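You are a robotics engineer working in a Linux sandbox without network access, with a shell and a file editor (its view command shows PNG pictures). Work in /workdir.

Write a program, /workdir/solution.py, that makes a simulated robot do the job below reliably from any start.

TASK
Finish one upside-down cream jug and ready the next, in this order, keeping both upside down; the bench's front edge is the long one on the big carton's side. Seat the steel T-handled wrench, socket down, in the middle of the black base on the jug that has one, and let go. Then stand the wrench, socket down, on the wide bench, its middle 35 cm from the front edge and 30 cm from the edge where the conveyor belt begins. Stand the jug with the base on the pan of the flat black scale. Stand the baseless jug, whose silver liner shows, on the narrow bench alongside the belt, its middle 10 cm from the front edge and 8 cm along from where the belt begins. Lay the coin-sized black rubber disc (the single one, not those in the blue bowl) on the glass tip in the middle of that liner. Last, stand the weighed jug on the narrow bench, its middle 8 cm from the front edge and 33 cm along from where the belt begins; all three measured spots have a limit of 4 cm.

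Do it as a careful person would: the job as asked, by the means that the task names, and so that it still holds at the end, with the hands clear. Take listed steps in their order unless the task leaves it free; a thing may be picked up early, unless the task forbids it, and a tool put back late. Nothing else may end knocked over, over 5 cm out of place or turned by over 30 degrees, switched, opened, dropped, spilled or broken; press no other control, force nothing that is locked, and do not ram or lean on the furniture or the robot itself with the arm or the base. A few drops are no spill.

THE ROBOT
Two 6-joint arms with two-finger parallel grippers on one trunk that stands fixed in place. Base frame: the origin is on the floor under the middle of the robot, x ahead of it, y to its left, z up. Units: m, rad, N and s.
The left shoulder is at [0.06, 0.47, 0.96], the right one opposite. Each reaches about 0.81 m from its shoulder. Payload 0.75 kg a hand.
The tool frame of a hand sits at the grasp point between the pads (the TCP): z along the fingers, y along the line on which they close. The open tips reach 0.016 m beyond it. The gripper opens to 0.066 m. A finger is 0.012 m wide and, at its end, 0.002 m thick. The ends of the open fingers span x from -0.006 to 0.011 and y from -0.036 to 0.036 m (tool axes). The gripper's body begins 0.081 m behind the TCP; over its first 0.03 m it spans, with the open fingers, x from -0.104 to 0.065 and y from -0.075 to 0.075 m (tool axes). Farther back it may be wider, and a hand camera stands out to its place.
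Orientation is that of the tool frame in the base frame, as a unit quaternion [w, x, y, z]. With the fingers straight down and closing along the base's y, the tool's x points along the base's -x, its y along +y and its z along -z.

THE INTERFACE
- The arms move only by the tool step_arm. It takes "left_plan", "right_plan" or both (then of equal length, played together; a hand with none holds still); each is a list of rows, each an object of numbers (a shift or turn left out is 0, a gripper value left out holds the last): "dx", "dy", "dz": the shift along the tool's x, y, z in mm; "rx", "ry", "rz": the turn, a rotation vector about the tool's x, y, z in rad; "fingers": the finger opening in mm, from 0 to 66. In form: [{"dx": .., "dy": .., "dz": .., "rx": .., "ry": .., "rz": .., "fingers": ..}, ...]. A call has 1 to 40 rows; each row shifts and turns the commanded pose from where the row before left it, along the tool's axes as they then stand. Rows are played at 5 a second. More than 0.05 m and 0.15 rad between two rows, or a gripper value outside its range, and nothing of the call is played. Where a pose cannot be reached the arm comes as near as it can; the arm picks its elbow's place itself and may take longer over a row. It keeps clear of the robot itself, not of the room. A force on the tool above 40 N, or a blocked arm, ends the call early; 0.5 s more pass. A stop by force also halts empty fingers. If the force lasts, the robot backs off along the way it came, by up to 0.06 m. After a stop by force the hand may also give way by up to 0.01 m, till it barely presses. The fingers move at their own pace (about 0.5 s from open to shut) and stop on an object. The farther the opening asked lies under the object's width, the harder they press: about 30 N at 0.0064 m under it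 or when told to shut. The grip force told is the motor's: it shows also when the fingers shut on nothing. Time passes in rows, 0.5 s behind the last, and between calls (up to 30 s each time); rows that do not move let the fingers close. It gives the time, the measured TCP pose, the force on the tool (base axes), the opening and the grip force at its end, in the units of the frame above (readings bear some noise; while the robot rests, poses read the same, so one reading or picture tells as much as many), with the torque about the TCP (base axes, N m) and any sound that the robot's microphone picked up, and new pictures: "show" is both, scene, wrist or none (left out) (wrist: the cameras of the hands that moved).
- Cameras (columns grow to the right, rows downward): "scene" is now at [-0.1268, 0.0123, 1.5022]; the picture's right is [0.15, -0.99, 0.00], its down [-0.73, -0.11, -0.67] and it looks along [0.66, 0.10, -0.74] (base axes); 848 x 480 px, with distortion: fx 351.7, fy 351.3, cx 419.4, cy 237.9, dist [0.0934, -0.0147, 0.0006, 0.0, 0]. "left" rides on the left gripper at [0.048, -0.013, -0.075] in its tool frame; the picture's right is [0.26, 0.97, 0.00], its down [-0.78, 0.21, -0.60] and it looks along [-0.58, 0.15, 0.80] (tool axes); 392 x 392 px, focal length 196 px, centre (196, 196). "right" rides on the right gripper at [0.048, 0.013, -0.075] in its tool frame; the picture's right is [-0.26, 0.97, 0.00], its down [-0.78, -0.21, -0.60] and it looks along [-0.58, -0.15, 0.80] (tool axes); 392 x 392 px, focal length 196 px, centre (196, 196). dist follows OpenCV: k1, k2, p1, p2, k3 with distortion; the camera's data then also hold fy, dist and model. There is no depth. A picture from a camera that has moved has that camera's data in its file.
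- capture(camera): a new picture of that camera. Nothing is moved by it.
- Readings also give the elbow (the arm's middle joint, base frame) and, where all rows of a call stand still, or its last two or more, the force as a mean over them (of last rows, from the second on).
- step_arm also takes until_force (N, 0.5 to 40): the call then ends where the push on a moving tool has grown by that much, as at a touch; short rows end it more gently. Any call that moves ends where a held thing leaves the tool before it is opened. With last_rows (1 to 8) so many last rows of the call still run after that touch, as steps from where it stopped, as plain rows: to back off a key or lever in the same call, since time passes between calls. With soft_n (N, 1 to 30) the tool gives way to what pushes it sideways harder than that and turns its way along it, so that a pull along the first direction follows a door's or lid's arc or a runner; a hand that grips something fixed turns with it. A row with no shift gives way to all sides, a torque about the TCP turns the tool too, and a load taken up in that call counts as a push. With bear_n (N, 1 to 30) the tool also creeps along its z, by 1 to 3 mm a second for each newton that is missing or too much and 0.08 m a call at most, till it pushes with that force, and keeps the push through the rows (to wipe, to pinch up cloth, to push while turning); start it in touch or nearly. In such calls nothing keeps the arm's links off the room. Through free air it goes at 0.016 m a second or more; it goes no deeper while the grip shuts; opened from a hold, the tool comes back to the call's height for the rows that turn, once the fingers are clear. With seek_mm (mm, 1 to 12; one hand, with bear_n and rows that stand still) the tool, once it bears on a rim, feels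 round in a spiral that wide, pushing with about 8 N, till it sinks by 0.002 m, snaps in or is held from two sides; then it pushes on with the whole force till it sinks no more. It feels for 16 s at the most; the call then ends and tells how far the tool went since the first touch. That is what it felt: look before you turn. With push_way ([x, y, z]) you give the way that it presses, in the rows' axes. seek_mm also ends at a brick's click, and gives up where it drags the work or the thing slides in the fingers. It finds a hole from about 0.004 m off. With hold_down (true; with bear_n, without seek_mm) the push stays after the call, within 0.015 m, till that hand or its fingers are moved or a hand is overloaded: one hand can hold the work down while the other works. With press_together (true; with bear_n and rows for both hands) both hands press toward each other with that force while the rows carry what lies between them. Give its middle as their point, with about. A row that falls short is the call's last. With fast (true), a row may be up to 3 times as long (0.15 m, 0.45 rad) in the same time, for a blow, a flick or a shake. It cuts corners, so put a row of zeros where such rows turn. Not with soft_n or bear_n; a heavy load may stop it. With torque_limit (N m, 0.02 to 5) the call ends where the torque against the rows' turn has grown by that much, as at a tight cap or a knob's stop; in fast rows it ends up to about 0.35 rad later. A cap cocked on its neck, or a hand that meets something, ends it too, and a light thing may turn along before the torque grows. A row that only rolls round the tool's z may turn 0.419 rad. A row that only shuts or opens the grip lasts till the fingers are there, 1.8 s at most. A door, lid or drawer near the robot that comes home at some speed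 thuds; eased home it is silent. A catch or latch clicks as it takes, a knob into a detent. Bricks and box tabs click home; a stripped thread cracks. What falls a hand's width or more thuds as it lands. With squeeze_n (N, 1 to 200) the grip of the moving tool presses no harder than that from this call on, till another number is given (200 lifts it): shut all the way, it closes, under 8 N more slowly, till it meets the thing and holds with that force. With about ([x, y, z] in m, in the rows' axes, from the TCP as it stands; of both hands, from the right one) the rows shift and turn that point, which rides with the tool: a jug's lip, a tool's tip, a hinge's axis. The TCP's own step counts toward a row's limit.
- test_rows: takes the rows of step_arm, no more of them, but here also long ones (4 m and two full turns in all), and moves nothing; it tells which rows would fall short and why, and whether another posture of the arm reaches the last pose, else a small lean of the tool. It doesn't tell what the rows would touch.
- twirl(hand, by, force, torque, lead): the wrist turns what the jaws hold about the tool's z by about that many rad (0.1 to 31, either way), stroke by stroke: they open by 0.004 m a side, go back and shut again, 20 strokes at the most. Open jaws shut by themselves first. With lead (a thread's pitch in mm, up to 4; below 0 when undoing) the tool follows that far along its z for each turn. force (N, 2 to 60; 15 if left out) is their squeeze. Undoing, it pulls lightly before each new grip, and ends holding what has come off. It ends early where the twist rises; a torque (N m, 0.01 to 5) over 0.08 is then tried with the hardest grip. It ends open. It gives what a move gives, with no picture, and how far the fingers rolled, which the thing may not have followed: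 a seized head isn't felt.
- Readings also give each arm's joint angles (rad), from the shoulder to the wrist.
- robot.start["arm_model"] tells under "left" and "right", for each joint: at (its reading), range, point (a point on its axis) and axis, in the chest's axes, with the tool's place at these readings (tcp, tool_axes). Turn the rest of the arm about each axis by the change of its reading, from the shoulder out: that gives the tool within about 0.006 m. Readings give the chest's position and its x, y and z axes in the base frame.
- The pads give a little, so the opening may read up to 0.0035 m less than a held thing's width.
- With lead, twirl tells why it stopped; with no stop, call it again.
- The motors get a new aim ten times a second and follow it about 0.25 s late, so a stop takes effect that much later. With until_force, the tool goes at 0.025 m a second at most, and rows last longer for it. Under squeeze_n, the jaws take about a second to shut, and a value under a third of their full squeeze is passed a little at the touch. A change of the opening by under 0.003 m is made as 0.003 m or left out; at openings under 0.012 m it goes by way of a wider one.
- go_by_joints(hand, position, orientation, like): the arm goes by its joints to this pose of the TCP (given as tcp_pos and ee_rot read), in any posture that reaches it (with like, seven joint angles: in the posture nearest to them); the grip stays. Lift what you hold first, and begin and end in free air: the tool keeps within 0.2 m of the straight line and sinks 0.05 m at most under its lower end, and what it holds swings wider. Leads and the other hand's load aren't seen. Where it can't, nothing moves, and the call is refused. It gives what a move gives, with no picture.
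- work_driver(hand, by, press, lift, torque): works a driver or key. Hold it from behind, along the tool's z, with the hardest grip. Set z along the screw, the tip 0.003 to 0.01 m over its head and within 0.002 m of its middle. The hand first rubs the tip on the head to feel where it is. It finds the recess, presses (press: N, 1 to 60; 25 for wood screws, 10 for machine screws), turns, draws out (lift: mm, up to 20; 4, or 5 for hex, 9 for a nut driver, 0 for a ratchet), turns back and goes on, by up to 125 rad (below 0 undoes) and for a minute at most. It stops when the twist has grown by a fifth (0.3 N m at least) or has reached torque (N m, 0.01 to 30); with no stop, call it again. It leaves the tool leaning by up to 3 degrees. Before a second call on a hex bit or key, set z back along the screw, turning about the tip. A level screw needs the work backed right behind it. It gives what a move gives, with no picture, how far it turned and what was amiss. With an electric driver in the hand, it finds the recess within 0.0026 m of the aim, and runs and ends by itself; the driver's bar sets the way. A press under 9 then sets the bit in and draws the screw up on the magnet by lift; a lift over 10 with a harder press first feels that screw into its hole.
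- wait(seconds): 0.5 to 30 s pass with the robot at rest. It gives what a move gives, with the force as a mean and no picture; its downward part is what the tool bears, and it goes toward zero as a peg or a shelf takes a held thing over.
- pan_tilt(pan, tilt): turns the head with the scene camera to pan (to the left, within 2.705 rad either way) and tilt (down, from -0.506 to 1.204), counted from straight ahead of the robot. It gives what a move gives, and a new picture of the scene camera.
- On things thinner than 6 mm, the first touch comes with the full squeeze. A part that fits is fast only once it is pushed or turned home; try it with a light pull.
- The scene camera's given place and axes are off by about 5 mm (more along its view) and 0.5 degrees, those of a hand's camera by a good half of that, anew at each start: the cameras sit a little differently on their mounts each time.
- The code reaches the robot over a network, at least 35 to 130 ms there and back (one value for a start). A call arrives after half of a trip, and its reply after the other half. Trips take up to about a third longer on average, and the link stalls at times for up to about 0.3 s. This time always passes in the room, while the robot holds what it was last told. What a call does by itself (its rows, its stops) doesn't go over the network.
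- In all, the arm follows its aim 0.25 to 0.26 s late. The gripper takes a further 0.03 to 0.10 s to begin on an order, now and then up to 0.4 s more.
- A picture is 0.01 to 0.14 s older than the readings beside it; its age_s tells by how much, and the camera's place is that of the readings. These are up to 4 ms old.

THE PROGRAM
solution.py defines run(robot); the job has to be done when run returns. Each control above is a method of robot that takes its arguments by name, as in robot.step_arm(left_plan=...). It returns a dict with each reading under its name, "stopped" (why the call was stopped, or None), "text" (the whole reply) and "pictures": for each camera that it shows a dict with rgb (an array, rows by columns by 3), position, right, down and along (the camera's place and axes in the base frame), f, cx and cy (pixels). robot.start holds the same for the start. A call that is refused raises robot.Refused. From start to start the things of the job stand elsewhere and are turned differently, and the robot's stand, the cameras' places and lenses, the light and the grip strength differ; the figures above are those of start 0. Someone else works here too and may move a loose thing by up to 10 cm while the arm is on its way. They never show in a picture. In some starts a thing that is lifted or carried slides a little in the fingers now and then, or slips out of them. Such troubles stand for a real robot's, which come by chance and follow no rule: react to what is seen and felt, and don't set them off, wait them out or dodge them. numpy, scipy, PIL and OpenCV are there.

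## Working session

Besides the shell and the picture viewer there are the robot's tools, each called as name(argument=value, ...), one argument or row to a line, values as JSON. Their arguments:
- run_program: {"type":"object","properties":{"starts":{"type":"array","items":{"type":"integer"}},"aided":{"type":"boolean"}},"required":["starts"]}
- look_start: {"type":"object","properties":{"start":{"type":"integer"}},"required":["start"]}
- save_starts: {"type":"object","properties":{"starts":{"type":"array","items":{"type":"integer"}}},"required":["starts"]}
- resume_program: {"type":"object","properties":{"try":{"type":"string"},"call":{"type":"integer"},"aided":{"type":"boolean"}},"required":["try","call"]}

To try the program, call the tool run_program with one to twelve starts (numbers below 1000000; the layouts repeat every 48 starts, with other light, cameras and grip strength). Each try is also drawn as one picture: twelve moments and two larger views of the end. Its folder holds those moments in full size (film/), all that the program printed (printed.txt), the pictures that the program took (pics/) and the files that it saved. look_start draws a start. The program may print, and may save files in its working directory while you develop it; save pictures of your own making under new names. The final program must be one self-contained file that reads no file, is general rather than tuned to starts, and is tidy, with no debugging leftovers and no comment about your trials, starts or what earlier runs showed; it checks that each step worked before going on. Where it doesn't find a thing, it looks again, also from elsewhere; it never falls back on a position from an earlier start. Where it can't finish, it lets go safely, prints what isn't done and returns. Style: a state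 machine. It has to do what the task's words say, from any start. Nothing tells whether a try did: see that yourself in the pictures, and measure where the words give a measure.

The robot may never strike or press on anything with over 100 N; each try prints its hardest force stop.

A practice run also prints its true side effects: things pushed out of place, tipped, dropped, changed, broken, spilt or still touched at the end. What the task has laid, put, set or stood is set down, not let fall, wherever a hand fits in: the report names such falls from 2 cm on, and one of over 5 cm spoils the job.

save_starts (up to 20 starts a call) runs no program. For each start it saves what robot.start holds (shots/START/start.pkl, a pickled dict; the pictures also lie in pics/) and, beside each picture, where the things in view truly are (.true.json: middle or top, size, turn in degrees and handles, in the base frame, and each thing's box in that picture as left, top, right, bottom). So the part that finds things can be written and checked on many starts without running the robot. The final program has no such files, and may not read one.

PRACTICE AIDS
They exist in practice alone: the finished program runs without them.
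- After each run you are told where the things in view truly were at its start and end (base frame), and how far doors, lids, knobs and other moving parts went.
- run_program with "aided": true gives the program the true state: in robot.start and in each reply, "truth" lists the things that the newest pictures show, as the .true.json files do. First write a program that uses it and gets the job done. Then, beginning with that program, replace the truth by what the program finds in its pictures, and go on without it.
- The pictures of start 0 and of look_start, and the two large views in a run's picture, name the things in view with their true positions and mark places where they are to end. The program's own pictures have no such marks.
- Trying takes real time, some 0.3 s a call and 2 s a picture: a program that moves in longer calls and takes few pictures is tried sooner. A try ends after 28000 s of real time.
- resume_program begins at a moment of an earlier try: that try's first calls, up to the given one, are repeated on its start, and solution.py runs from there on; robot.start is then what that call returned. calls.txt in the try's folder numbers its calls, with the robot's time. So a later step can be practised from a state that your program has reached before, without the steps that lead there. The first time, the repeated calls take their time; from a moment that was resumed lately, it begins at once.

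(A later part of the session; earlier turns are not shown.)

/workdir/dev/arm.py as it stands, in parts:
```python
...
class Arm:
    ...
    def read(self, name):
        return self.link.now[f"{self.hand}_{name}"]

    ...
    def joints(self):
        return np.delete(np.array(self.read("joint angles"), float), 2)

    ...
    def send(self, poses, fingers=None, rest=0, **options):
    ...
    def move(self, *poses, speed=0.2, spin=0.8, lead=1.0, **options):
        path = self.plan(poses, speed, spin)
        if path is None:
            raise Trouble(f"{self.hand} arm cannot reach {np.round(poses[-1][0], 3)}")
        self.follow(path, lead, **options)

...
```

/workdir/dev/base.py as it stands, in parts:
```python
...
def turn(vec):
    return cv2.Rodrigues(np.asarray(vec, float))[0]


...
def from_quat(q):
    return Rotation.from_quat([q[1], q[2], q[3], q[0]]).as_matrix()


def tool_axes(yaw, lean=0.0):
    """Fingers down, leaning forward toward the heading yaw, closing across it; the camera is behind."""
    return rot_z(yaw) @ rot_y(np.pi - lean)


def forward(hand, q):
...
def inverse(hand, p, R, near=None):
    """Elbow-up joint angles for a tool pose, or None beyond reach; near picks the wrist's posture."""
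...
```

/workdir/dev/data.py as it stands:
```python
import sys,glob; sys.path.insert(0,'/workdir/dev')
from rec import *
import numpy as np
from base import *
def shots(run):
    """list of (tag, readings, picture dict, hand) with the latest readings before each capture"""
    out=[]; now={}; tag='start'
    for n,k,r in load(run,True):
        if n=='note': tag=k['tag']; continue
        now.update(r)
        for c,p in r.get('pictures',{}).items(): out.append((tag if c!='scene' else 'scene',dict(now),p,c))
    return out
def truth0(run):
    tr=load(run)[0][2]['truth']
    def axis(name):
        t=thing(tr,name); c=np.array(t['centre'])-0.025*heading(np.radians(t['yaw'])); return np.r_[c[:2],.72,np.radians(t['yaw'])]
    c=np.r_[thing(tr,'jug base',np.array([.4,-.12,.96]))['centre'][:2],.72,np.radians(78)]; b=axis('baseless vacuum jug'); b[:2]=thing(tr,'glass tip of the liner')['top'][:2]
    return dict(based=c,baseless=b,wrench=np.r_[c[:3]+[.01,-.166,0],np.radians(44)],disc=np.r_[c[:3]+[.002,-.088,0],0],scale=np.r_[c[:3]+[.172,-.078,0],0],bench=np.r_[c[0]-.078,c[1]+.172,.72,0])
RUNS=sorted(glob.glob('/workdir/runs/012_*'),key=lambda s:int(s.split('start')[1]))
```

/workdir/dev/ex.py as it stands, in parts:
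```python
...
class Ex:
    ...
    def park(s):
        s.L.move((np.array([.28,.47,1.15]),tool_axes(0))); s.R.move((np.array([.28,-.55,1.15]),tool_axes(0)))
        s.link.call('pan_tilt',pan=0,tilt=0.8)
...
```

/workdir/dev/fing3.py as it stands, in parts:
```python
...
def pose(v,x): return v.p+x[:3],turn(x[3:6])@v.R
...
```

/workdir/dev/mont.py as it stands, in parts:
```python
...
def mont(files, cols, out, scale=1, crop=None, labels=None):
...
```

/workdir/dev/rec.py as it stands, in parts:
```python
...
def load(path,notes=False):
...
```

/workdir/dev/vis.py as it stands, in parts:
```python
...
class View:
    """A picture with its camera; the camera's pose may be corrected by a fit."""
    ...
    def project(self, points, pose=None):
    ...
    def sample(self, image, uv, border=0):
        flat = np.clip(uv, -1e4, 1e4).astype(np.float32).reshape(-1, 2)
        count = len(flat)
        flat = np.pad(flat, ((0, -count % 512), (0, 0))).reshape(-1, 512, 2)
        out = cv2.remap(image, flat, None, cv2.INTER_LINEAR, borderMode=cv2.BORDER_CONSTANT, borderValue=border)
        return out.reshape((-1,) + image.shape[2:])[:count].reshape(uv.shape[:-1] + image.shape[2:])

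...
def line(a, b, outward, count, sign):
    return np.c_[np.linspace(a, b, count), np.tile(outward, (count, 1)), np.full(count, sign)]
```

View /workdir/view/a.png

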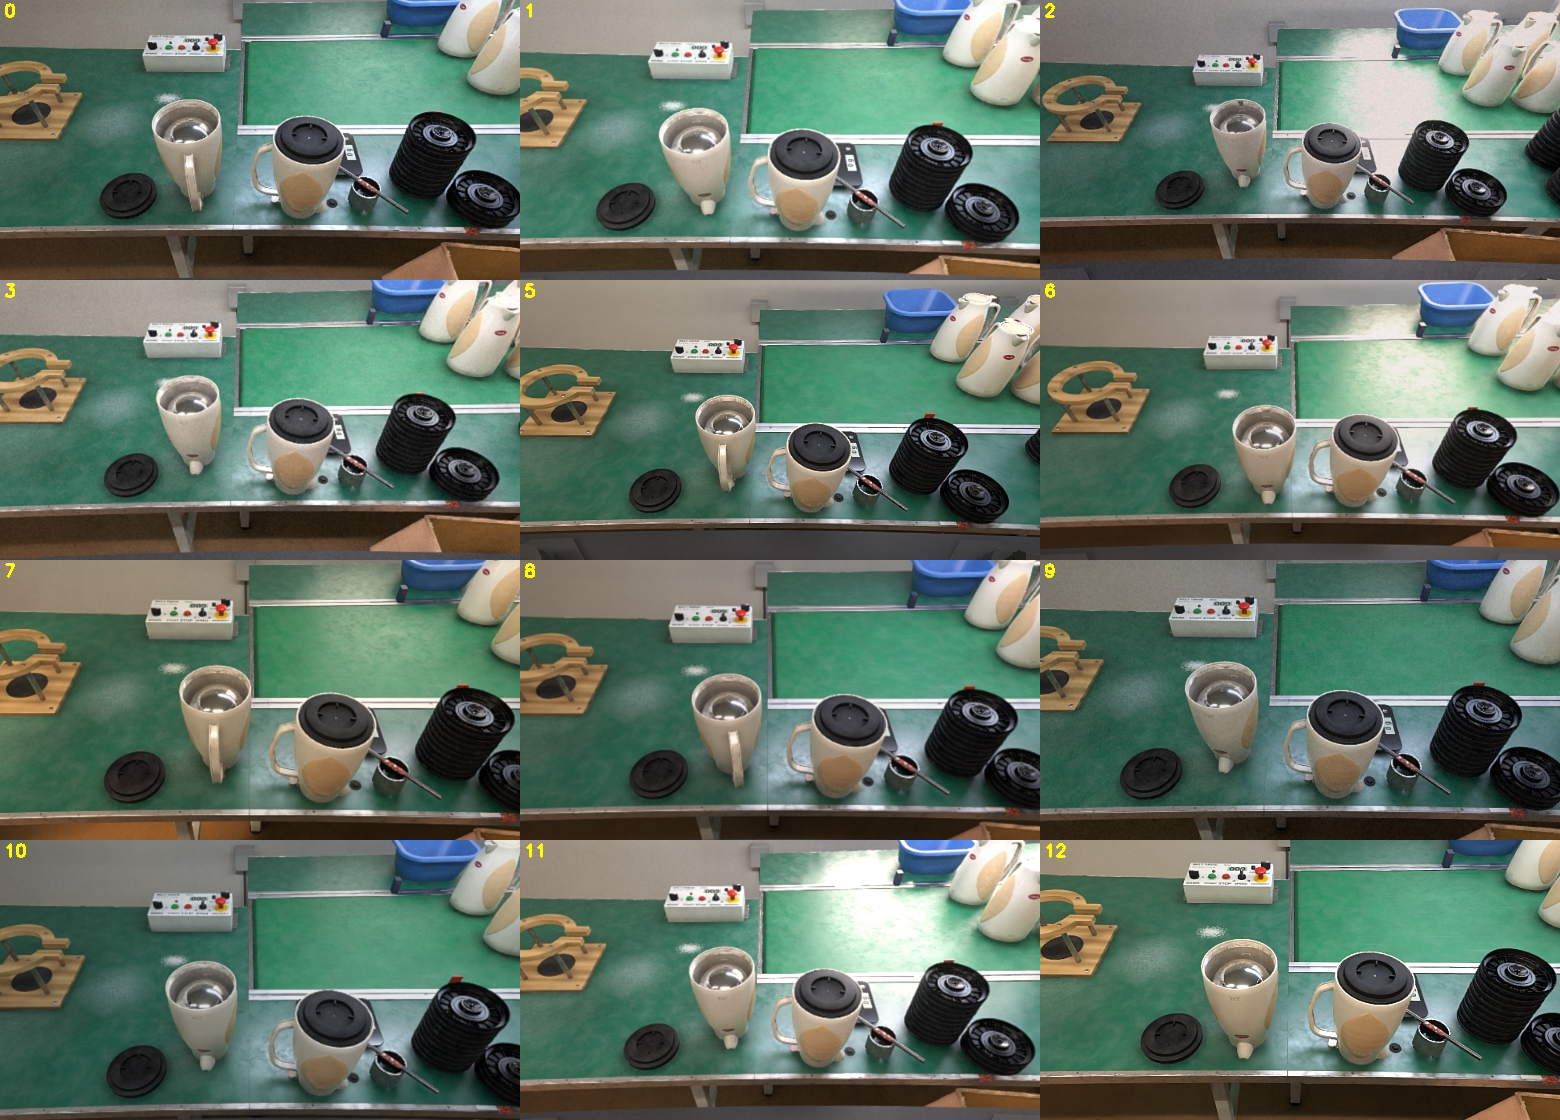

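```bash
cd /workdir && python3 - <<'E'
import sys; sys.path.insert(0,'dev')
from data import *; from mont import mont; from vis import *
ims=[]
for r in [RUNS[i] for i in (2,4,5,10)]:
    S=[s for s in shots(r) if s[0]=='scene']; v=View(S[1][2]); T=truth0(r); b=T['bench']
    u,w=np.meshgrid(np.arange(.95,-.06,-.0018),np.arange(.36,-.36,-.0018),indexing='ij')
    P=np.stack([u+b[0],w+b[1],np.full_like(u,.72)],-1)
    im=v.sample(v.rgb,v.project(P))[...,::-1].copy()
    for uu in (0,.35,.8): cv2.line(im,(0,int((.95-uu)/.0018)),(12,int((.95-uu)/.0018)),(0,0,255))
    cv2.line(im,(200,0),(200,20),(0,0,255)); cv2.line(im,(200,545),(200,565),(0,0,255))
    ims.append(im)
mont(ims,4,'view/a.png')
E
```

```text
(no output)
```

View /workdir/view/a.png

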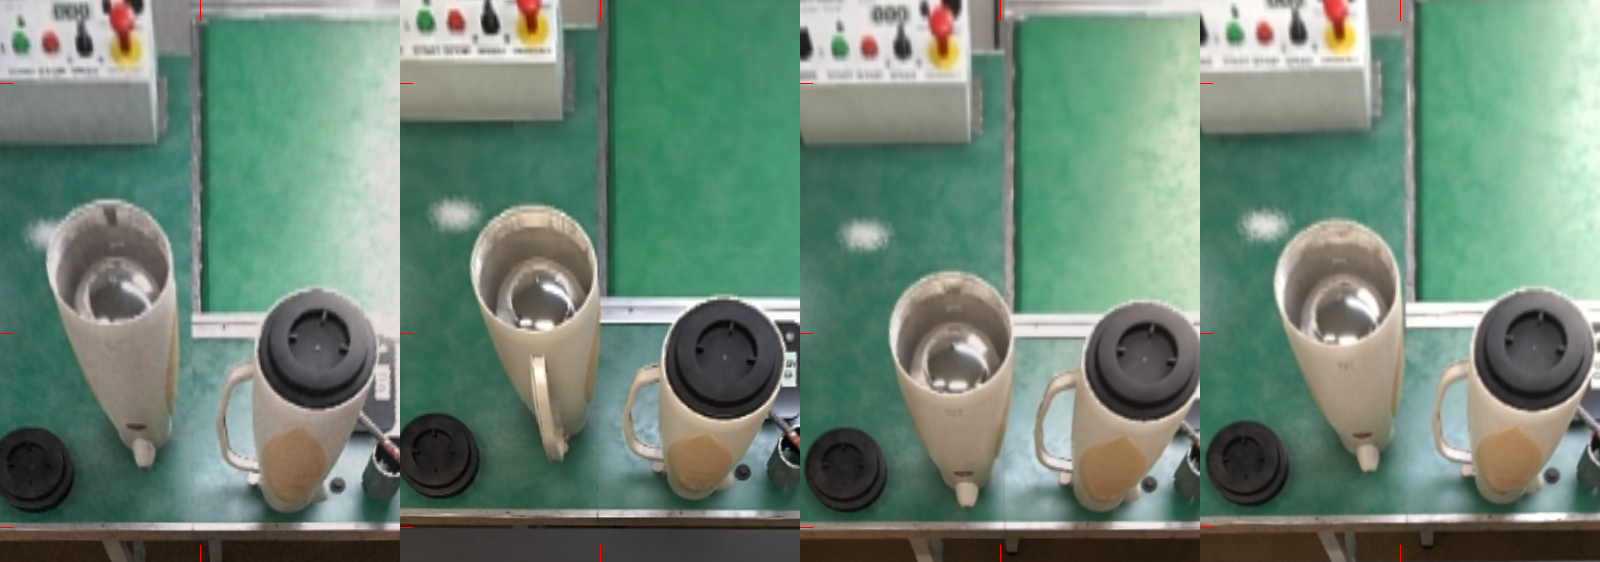

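```bash
cd /workdir && cat > dev/fric.py <<'E'
import sys; sys.path.insert(0,'dev')
from data import *
np.set_printoptions(linewidth=200,suppress=True,precision=1)
def moves(run,h):
    L=load(run); r=L[0][2]; aim=(np.array(r[h+'_tcp_pos']),from_quat(r[h+'_ee_rot'])); q=np.delete(r[h+'_joint angles'],2); out=[]; c=q.copy()
    for i,(n,k,r) in enumerate(L):
        if n!='step_arm' or h+'_plan' not in k: continue
        C=[c]
        for row in k[h+'_plan']:
            g=lambda *a:np.array([row.get(x,0) for x in a]); aim=(aim[0]+aim[1]@g('dx','dy','dz')/1000,aim[1]@turn(g('rx','ry','rz'))); c=inverse(h,*aim,c); C.append(c)
        q2=np.delete(r[h+'_joint angles'],2); out.append((i,q,q2,np.array(C),r[h+'_gripper_width'],r[h+'_wrist_force'])); q=q2
    return out
if __name__=='__main__':
    for i,q,q2,C,w,F in moves('runs/008_start4','right'):
        if 39<i<104: print(i,'dq',(q2-q)*1000,'lag',(q2-C[-1])*1000,len(C))
E
python3 dev/fric.py
```

```text
40 dq [ 424.  349. -371. -199.   56.  621.] lag [ -6.9  -3.5  13.3   9.4  -2.  -13. ] 18
41 dq [ -1.   5. -11.  -2.  11.   7.] lag [ 0.3 -0.7  7.3  8.2  4.9 -0.3] 3
42 dq [ 0.  0.  4. -5. -9. -7.] lag [  1.6  36.7 -10.7   2.   12.8   1.5] 3
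43 dq [0. 0. 5. 5. 5. 0.] lag [ 2.8 39.5 -7.7 -1.8  5.7  3.2] 3
44 dq [-2. -1. -7.  2. -5. -2.] lag [ 2.1 37.8  2.7 -1.  12.6  2.5] 3
45 dq [-2.  0.  9.  4.  0. -1.] lag [-0.7 37.8 -6.7  3.8  1.5  1.3] 3
46 dq [  4.   0.  -7. -11.   9.   1.] lag [-1.3 37.8  5.7  1.   9.4  1. ] 3
48 dq [ 21.   0.  -6.  -2. -16.  11.] lag [-3.3  2.3  2.8  5.3 10.1 -4.7] 3
49 dq [ 0.  0. 16. -3. 12.  0.] lag [-5.3 -0.2 -0.1  6.7  2.8 -8.6] 3
50 dq [  5.   0. -16.  -5. -10.   7.] lag [-2.3 -2.8 13.   3.   5.5 -5.4] 3
51 dq [-4.  7.  4.  5. 14.  0.] lag [ 2.7  1.7 -1.9 -2.   2.2  1.7] 3
52 dq [-1. -2.  0.  3. -6.  0.] lag [ 0.7 35.4 -0.8  2.3 11.9  4.4] 3
53 dq [ 1.  0.  0. -8. -3. -7.] lag [-3.7 35.4  0.3  3.3  9.5  0.2] 3
54 dq [ 0.  0. -2. 10.  0.  0.] lag [-4.7 35.4 -0.6  0.6  0.5 -7.3] 3
56 dq [ -7.  -2.   7.  -7. -14.   7.] lag [-0.3 41.5 -3.6  6.5  2.8 -4.5] 3
57 dq [ 6. -2.  2.  9. 17.  0.] lag [-2.  44.6 -3.3  1.4  2.   2.2] 3
58 dq [ -7.  -1.   0. -11.  -7.  -5.] lag [ 1.3 46.8 -3.   5.3 14.2 -0. ] 3
59 dq [ 7. -6.  0.  9. -6.  8.] lag [-0.4 42.9 -2.7 -1.8 10.4  1.8] 3
60 dq [ -6.  -1.   0.  -3.   8. -10.] lag [ 3.4  6.8 -2.4  7.1  5.6  1.1] 3
61 dq [ 0.  1.  0. -2. -7.  2.] lag [-3.7  6.4 -2.1  5.  11.8 -4.7] 3
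62 dq [4. 0. 0. 7. 4. 5.] lag [-0.8  6.  -1.8  4.1  4.  -1.5] 3
64 dq [-7.  0.  2. -2. -9. -5.] lag [ 5.3  4.8 -3.3 -1.2  9.2 10.7] 3
65 dq [ -2.   0.   3.   4.   5. -13.] lag [ 3.4  3.6  0.1 -2.5 -0.6  6. ] 3
66 dq [  0.   0. -12.   3.  11.   0.] lag [-2.6  2.4  3.7 -0.8 10.6 -2.7] 3
67 dq [  0.   0.  17.  -3. -14.   0.] lag [-4.5  1.2 -3.9  6.2  7.8 -7.4] 3
68 dq [  4.   2. -14.  -2.  10.   6.] lag [-1.8  2.1  4.9  2.9  6.  -5.7] 3
69 dq [  0.   0.   6.   3. -14.   5.] lag [ 5.7  2.9 -9.2 -1.8  8.2  0.5] 3
70 dq [-6.  2.  5.  4.  4. -4.] lag [ 1.2  5.7 -3.8  1.9 -3.6  2.4] 3
72 dq [ -1.   0.  71.   0. -67.   4.] lag [ -0.6   6.7 -15.2   3.1  16.3  -5.2] 5
73 dq [  0.   2.   9.   2. -12.   3.] lag [ -6.6   9.7 -12.2   6.4  14.3  -5.8] 3
74 dq [ 7.  0.  0. -6.  5.  6.] lag [-1.5 38.9  6.8  4.7  7.2 -0.5] 3
75 dq [ -9.  -2.  -3.   6. -12.  -4.] lag [ 0.7 39.9  6.9 -2.1  8.2  0.9] 3
76 dq [ 5.  0. -2. -4. 12. -3.] lag [-3.6 41.   4.9  6.2  2.2 -0.7] 3
78 dq [ 0.  0. -4. -2.  0.  0.] lag [-4.   0.5  7.3  6.4  1.7 -9.8] 3
79 dq [ 2.  3. -8. -1.  9. 10.] lag [-2.5 -2.2 -0.3  5.6 10.3 -6.4] 3
80 dq [  0.   4.   7.  -6. -10.   0.] lag [ 3.5 -1.  -9.3 -1.2 10.3  0.9] 3
82 dq [ 0.  0.  7.  6.  0. -3.] lag [-5.6 36.1 -2.5  0.9 -1.6 -1.2] 3
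83 dq [  5.   0.  -6. -13.   8.   3.] lag [-3.8 38.5  7.5  2.4  4.5 -2.2] 3
84 dq [ -2.  -2.  -1.  13. -14.   0.] lag [ 2.1 38.9  7.3 -3.1  6.7 -1.4] 3
85 dq [-1.  0.  0. -2. 11. -2.] lag [ 0.9 39.3  7.1  9.4 -0.2 -2.5] 3
87 dq [ -2.  -2.  24.  -4. -26.   0.] lag [-0.7 36.2 -2.5  8.3  3.9 -8.5] 5
89 dq [ 3.  0.  7. -7. -7. 16.] lag [-2.5  0.2 -7.7  1.4 10.4 -0.7] 5
91 dq [  0.   2.  21.   2. -37.  -2.] lag [ -1.1  -4.5 -15.5  -5.1   5.5   5. ] 8
94 dq [  0.   4. -61.  12.  94. -15.] lag [ 0.2 -0.2 11.6 -1.   0.5  4.4] 8
96 dq [ -17.    0.    7.   25.  -28. -105.] lag [ 2.1 37.7 -9.8 -3.7 11.9  5. ] 3
97 dq [-2. -2. 14.  7. -7. -2.] lag [-0.  43.1 -1.2  0.6  6.3  3.6] 3
98 dq [  2.  -5. -12.  -9.   7.  -5.] lag [-4.  43.6 11.5  6.   3.3 -2.8] 4
99 dq [ 0.  0.  0. 11.  0.  0.] lag [-4.1 44.1 -7.9  2.3  4.6 -9.1] 3
100 dq [  3.   0.   1. -20.   2.  14.] lag [-1.3 44.6 -8.6 -2.3  8.  -1.1] 3
101 dq [ 0. -2.  4. 18. -7. -4.] lag [ 4.1 43.1 -5.4 -7.   8.6  6.1] 3
102 dq [-5.  0.  2. -2.  5. -5.] lag [ 1.4 11.9 12.6  4.4  1.   4.3] 3
```

```bash
cd /workdir && cat > solution.py <<'E'
import sys; sys.path.insert(0,'/workdir/dev')
from ex import *
def run(robot):
    e=Ex(robot); e.park(); a=e.R
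    a.move((np.array([.37,-.12,1.07]),tool_axes(np.radians(33),.35)),rest=3)
    c0=inverse('right',*a.aim,a.joints()); q0=a.joints(); c=c0.copy()
    def go(c1,rows,rest=0):
        nonlocal c
        a.send([forward('right',c+(c1-c)*(k+1)/rows)[:2] for k in range(rows)],rest=rest); c=c1
        print('cmd',np.round((c-c0)*1000).astype(int),'q',np.round((a.joints()-q0)*1000).astype(int),rows,rest,a.pose()[0])
    for j in (0,2,3,4,5,1):
        print('joint',j); s=.004 if j!=1 else .008
        for k in [1,2,3,4,5,4,3,2,1,0,-1,-2,-3,-4,-5,-4,-3,-2,-1,0]:
            go(c0+np.eye(6)[j]*s*k,1)
    print('abrupt vs slow')
    for rows in (1,4):
        for k in (1,-1,1,-1):
            go(c0+k*np.array([.008,.03,.014,.01,.01,.008]),rows); go(c,1,2)
E
```

```text
(no output)
```

run_program(
  starts=[4],
)

```text
start 4: the program ran to its end; ended at 135 s after 140 calls; force stops 0; side effects: none; picture: runs/013_start4/film.png
truly, at the start (base frame, m): socket wrench middle [0.388, -0.288, 0.756], turned -136.0 degrees; jug base middle [0.378, -0.122, 0.96], turned 78.0 degrees; based vacuum jug middle [0.383, -0.098, 0.841], turned 78.0 degrees; baseless vacuum jug middle [0.454, 0.11, 0.841], turned 180.0 degrees; rubber tip guard middle [0.38, -0.21, 0.724], turned -90.0 degrees; glass tip of the liner top [0.479, 0.11, 0.943], turned 60.0 degrees; jug base middle [0.459, -0.45, 0.896], turned -52.0 degrees; jug base middle [0.461, -0.45, 0.878], turned 80.0 degrees; jug base middle [0.461, -0.45, 0.86], turned -171.0 degrees; jug base middle [0.46, -0.45, 0.842], turned 35.0 degrees; jug lid middle [0.379, -0.119, 0.729], turned to 0.0 degrees (shut 0.0, open 70.0); jug base middle [0.461, -0.45, 0.824], turned 156.0 degrees; jug base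 middle [0.46, -0.45, 0.806], turned 62.0 degrees; jug lid middle [0.476, 0.11, 0.729], turned to 0.0 degrees (shut 0.0, open 70.0)
truly, at the end (base frame, m): socket wrench middle [0.388, -0.288, 0.756], turned -136.0 degrees; jug base middle [0.378, -0.122, 0.96], turned 78.0 degrees; end bench top [0.73, 0.8, 0.72], turned -90.0 degrees; based vacuum jug middle [0.383, -0.098, 0.841], turned 78.0 degrees; baseless vacuum jug middle [0.454, 0.11, 0.841], turned 180.0 degrees; rubber tip guard middle [0.38, -0.21, 0.724], turned -90.0 degrees; glass tip of the liner top [0.479, 0.11, 0.943], turned 60.0 degrees; jug lid middle [0.379, -0.119, 0.729], turned to 0.0 degrees (shut 0.0, open 70.0); jug base middle [0.459, -0.45, 0.896], turned -52.0 degrees; kitchen scale middle [0.55, -0.2, 0.729], turned 0.0 degrees; jug base middle [0.461, -0.45, 0.878], turned 80.0 degrees; jug base middle [0.461, -0.45, 0.86], turned -171.0 degrees; jug base middle [0.46, -0.45, 0.842], turned 35.0 degrees; jug base middle [0.461, -0.45, 0.824], turned 156.0 degrees; jug lid middle [0.476, 0.11, 0.729], turned to 0.0 degrees (shut 0.0, open 70.0); jug base middle [0.46, -0.45, 0.806], turned 62.0 degrees
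truly, parts that move: jug lid turns from 0 (shut) to 70 (open) degrees: 0 at the start, 0 to 0 on the way, 0 at the end; jug lid turns from 0 (shut) to 70 (open) degrees: 0 at the start, 0 to 0 on the way, 0 at the end; jug lid turns from 0 (shut) to 70 (open) degrees: 0 at the start, 0 to 0 on the way, 0 at the end
```

```bash
cd /workdir && python3 - <<'E'
import re,numpy as np,glob
t=open(sorted(glob.glob('runs/013*'))[0]+'/out.txt').read()
for blk in t.split('joint ')[1:]:
    j=int(blk[0]); rows=[(list(map(int,a.split())),list(map(int,b.split()))) for a,b in re.findall(r'cmd \[(.*?)\] q \[(.*?)\]',blk.split('abrupt')[0])]
    C=np.array([r[0] for r in rows]); Q=np.array([r[1] for r in rows])
    print('joint',j,'cmd',*C[:,j])
    for k in range(6):
        if np.ptp(Q[:,k])>1: print('   q',k,*Q[:,k])
print(t.split('abrupt')[1])
E
```

```text
joint 0 cmd 4 8 12 16 20 16 12 8 4 0 -4 -8 -12 -16 -20 -16 -12 -8 -4 0
   q 0 4 7 13 18 21 21 18 16 7 6 0 -1 -7 -10 -14 -14 -12 -12 -5 4
   q 2 -2 1 1 3 5 7 7 7 7 7 7 7 7 7 7 7 7 5 5 5
   q 3 0 0 0 0 0 0 0 0 0 0 4 0 0 2 0 0 0 4 4 -1
   q 4 0 -14 -14 -14 -14 -14 -12 -7 -7 -7 -9 -12 -16 -12 -10 -10 -9 -9 -9 -9
   q 5 0 0 -2 1 1 1 -4 -2 -6 -6 -6 -4 -4 -4 -4 -4 -2 -4 -4 -2
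joint 2 cmd 4 8 12 16 20 16 12 8 4 0 -4 -8 -12 -16 -20 -16 -12 -8 -4 0
   q 0 4 4 6 6 6 6 6 6 6 6 4 4 4 4 2 2 2 2 2 2
   q 1 3 3 3 3 3 3 3 3 3 3 3 3 3 3 3 5 5 5 5 5
   q 2 8 8 21 21 27 27 22 21 21 14 8 0 0 -2 -4 -4 -4 -4 0 8
   q 3 -1 -1 -1 -1 -1 -1 -1 -1 -1 0 2 2 2 4 2 2 2 2 2 2
   q 4 -12 -12 -16 -14 -14 -16 -9 -10 -10 -10 -10 -7 -7 -10 -17 -16 -12 -10 -12 -14
joint 3 cmd 4 8 12 16 20 16 12 8 4 0 -4 -8 -12 -16 -20 -16 -12 -8 -4 0
   q 0 2 2 4 6 6 6 4 4 4 4 4 4 4 4 4 4 4 4 4 4
   q 1 5 5 5 5 5 5 5 3 5 3 3 3 3 3 3 5 5 5 5 5
   q 2 8 10 12 14 15 15 15 15 15 17 17 17 15 15 10 10 10 10 10 10
   q 3 2 4 4 9 14 18 18 13 6 0 0 -7 -7 -19 -19 -19 -12 -10 -8 -5
   q 4 -14 -14 -14 -17 -21 -19 -19 -14 -19 -14 -14 -17 -17 -14 -10 -9 -12 -12 -14 -14
   q 5 -2 -2 0 0 0 0 0 0 0 0 0 0 0 0 0 0 0 0 0 0
joint 4 cmd 4 8 12 16 20 16 12 8 4 0 -4 -8 -12 -16 -20 -16 -12 -8 -4 0
   q 0 4 4 4 4 4 2 2 2 2 2 4 4 4 4 4 4 4 4 4 4
   q 1 5 5 3 3 3 3 3 3 5 3 5 5 5 5 5 5 5 5 5 5
   q 2 10 15 15 15 15 15 15 15 14 14 14 14 12 12 12 12 12 12 12 12
   q 3 -5 -1 0 0 0 2 2 2 0 -1 -1 -1 0 -1 -1 -1 0 0 0 0
   q 4 -12 -12 -3 -3 7 2 2 0 -10 -10 -14 -14 -17 -28 -28 -30 -30 -23 -23 -16
   q 5 0 0 0 0 -2 -2 -2 -2 0 0 1 1 0 1 1 1 1 1 1 1
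joint 5 cmd 4 8 12 16 20 16 12 8 4 0 -4 -8 -12 -16 -20 -16 -12 -8 -4 0
   q 0 4 4 4 4 4 4 4 6 6 6 6 6 6 6 6 6 6 6 6 6
   q 1 5 5 5 5 5 5 5 5 5 5 5 5 5 5 5 5 3 3 3 3
   q 2 12 12 12 12 12 10 10 10 10 12 12 14 14 14 14 15 15 15 15 14
   q 3 0 -3 -3 -3 -3 -3 -3 -3 -3 -3 -3 -1 -1 -1 -1 -1 2 -1 -1 -1
   q 4 -14 -14 -14 -9 -9 -9 -9 -9 -10 -16 -16 -17 -17 -19 -19 -19 -17 -17 -17 -14
   q 5 1 8 8 14 15 15 15 12 12 10 10 -7 -7 -14 -14 -14 -14 -11 -7 -6
joint 1 cmd 8 16 24 32 40 32 24 16 8 0 -8 -16 -24 -32 -40 -32 -24 -16 -8 0
   q 0 4 0 0 0 0 0 0 0 0 0 0 4 4 4 4 4 4 4 4 4
   q 1 5 3 9 14 28 28 28 28 28 28 26 16 5 0 -11 -11 -11 -11 -11 -11
   q 2 15 17 19 19 19 19 17 15 15 15 14 12 12 12 12 12 12 12 14 12
   q 3 -1 4 4 6 2 2 2 0 -1 4 4 -1 0 0 0 0 0 0 0 0
   q 4 -19 -21 -19 -19 -19 -14 -12 -12 -12 -12 -12 -10 -10 -10 -12 -14 -14 -14 -14 -17
   q 5 -4 -7 -7 -7 -7 -7 -7 -7 -7 -7 -7 -7 -6 0 0 0 0 0 -2 -2
 vs slow
cmd [ 8 30 14 10 10  8] q [  7  19  26   9 -14   1] 1 0 [ 0.3647 -0.1095  1.0531]
cmd [ 8 30 14 10 10  8] q [  7  19  27   9 -14   1] 1 2 [ 0.3643 -0.1096  1.0521]
cmd [ -8 -30 -14 -10 -10  -8] q [ -7   0   5  -3 -17 -13] 1 0 [ 0.3726 -0.1132  1.0702]
cmd [ -8 -30 -14 -10 -10  -8] q [ -7  -2   3  -7 -21 -13] 1 2 [ 0.3742 -0.113   1.0724]
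cmd [ 8 30 14 10 10  8] q [  7  26  14   6 -10   0] 1 0 [ 0.3668 -0.1081  1.0548]
cmd [ 8 30 14 10 10  8] q [  7  26  17   7 -10   0] 1 2 [ 0.366  -0.1086  1.0532]
cmd [ -8 -30 -14 -10 -10  -8] q [  4  12  -6  -7 -17  -4] 1 0 [ 0.3719 -0.1079  1.0692]
cmd [ -8 -30 -14 -10 -10  -8] q [  2  10 -11  -7 -17  -6] 1 2 [ 0.3729 -0.1079  1.0711]
cmd [ 8 30 14 10 10  8] q [11 21 17  6 -5  1] 4 0 [ 0.3642 -0.1085  1.0549]
cmd [ 8 30 14 10 10  8] q [11 21 19  6 -5  1] 1 2 [ 0.3637 -0.1087  1.0543]
cmd [ -8 -30 -14 -10 -10  -8] q [ -5   2   1  -1 -21 -14] 4 0 [ 0.3732 -0.1116  1.0706]
cmd [ -8 -30 -14 -10 -10  -8] q [ -5   2   0  -1 -21 -14] 1 2 [ 0.3733 -0.1113  1.0719]
cmd [ 8 30 14 10 10  8] q [ 9 21 14  7 -3  7] 4 0 [ 0.365  -0.1088  1.0562]
cmd [ 8 30 14 10 10  8] q [ 9 23 17  7 -3  8] 1 2 [ 0.364  -0.1091  1.0542]
cmd [ -8 -30 -14 -10 -10  -8] q [ -5  -7  14  -5 -24 -11] 4 0 [ 0.3719 -0.1135  1.0709]
cmd [ -8 -30 -14 -10 -10  -8] q [ -5  -7  12  -5 -26 -11] 1 2 [ 0.3724 -0.1132  1.0716]
```

```bash
cd /workdir && cat > dev/fric2.py <<'E'
from fric import *
rows={j:[] for j in range(6)}
for ri,run in enumerate(RUNS):
  for hi,h in enumerate(('left','right')):
    way=np.zeros(6)
    for i,q,q2,C,w,F in moves(run,h):
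        if len(C)>3 and np.abs(C[-1]-C[0]).max()>.02:
            k=max(0,len(C)-8); d=C[-1]-C[k]; e=C[-1]-C[max(0,len(C)-5)]
            way=np.where((np.abs(d)>.04)&(d*e>=0),np.sign(d),0)
            p,R,el,wr=forward(h,q2); S=SHOULDER[h]; rr=lambda a,b:np.hypot(*(a-b)[:2])
            for j in range(6):
                if way[j]: rows[j].append((ri*2+hi,way[j],rr((p+wr)/2,S),rr((p+wr)/2,S)-rr(el,S),(q2-C[-1])[j]*1000))
for j in range(6):
    A=np.array(rows[j]); s=A[:,1]; r=A[:,2] if j!=2 else A[:,3]
    X=np.c_[np.ones(len(A)),r,-s,-s*r] if j in(1,2) else np.c_[np.ones(len(A)),-s]; c=np.linalg.lstsq(X,A[:,4],rcond=None)[0]; e=A[:,4]-X@c
    print(j,len(A),c,'sd',e.std().round(1),'per arm mean sd',np.std([e[A[:,0]==k].mean() for k in range(24)]).round(1),'per arm band sd',np.std([(e*s)[A[:,0]==k].mean() for k in range(24)]).round(1))
import matplotlib; matplotlib.use('Agg'); import matplotlib.pyplot as plt
f,ax=plt.subplots(1,2,figsize=(12,4))
for a,j in zip(ax,(1,2)):
    A=np.array(rows[j]); a.scatter(A[:,j+1],A[:,4],c=A[:,1]+A[:,0]%2*.5,s=10,cmap='jet'); a.grid()
plt.savefig('view/a.png')
E
cd dev && python3 fric2.py 2>&1 | tail -8
```

```text
3 98 [8.8 2.2] sd 9.4 per arm mean sd 7.3 per arm band sd 5.0
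4 146 [0.4 5.8] sd 4.3 per arm mean sd 1.8 per arm band sd 1.7
5 154 [-7.3 -0.4] sd 9.5 per arm mean sd 5.5 per arm band sd 3.3
Traceback (most recent call last):
  File "/workdir/dev/fric2.py", line 17, in <module>
    import matplotlib; matplotlib.use('Agg'); import matplotlib.pyplot as plt
    ^^^^^^^^^^^^^^^^^
ModuleNotFoundError: No module named 'matplotlib'
```

```bash
cd /workdir && sed -i '/^import matplotlib/,$d' dev/fric2.py && cat >> dev/fric2.py <<'E'
for j in (1,2):
    A=np.array(rows[j])
    for lo in np.arange(.1,.6,.05):
        m=(A[:,j+1]>=lo)&(A[:,j+1]<lo+.05)
        print(j,round(lo,2),*[f"{s:+d}: n{(m&(A[:,1]==s)).sum()} {A[m&(A[:,1]==s),4].mean():.0f}±{A[m&(A[:,1]==s),4].std():.0f}" for s in (1,-1) if (m&(A[:,1]==s)).sum()])
A=np.array(rows[3]); print([round(A[A[:,0]==k,4].mean()) for k in range(24) if (A[:,0]==k).any()])
E
cd dev && python3 fric2.py 2>&1 | grep -v "^[12] 0\.[0-9]*$"
```

```text
0 156 [-7.9 -2.3] sd 10.2 per arm mean sd 6.5 per arm band sd 2.6
1 137 [-6.7 29.5  0.5 41.5] sd 3.5 per arm mean sd 1.8 per arm band sd 1.7
2 136 [  8.9 -19.9   9.4  -4.4] sd 5.5 per arm mean sd 4.4 per arm band sd 2.9
3 98 [8.8 2.2] sd 9.4 per arm mean sd 7.3 per arm band sd 5.0
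4 146 [0.4 5.8] sd 4.3 per arm mean sd 1.8 per arm band sd 1.7
5 154 [-7.3 -0.4] sd 9.5 per arm mean sd 5.5 per arm band sd 3.3
1 0.2 +1: n4 -8±2 -1: n28 10±3
1 0.25 +1: n6 -11±1 -1: n7 12±3
1 0.3 +1: n12 -11±2 -1: n10 16±3
1 0.35 +1: n37 -12±4 -1: n5 21±2
1 0.4 +1: n18 -13±5
1 0.45 +1: n9 -11±4
1 0.5 +1: n1 -14±0
2 0.1 +1: n5 -1±6
2 0.15 +1: n5 -1±5 -1: n16 16±3
2 0.2 +1: n9 -6±5 -1: n9 8±3
2 0.25 +1: n13 -5±4
2 0.3 +1: n31 -5±6 -1: n48 11±6
[12, 12, 13, 11, 19, 11, 13, 7, 7, 7, 7, 8, 12, 11, -15, 1, 11, 11, -12, 0, 12, 11, 17, 9]
```

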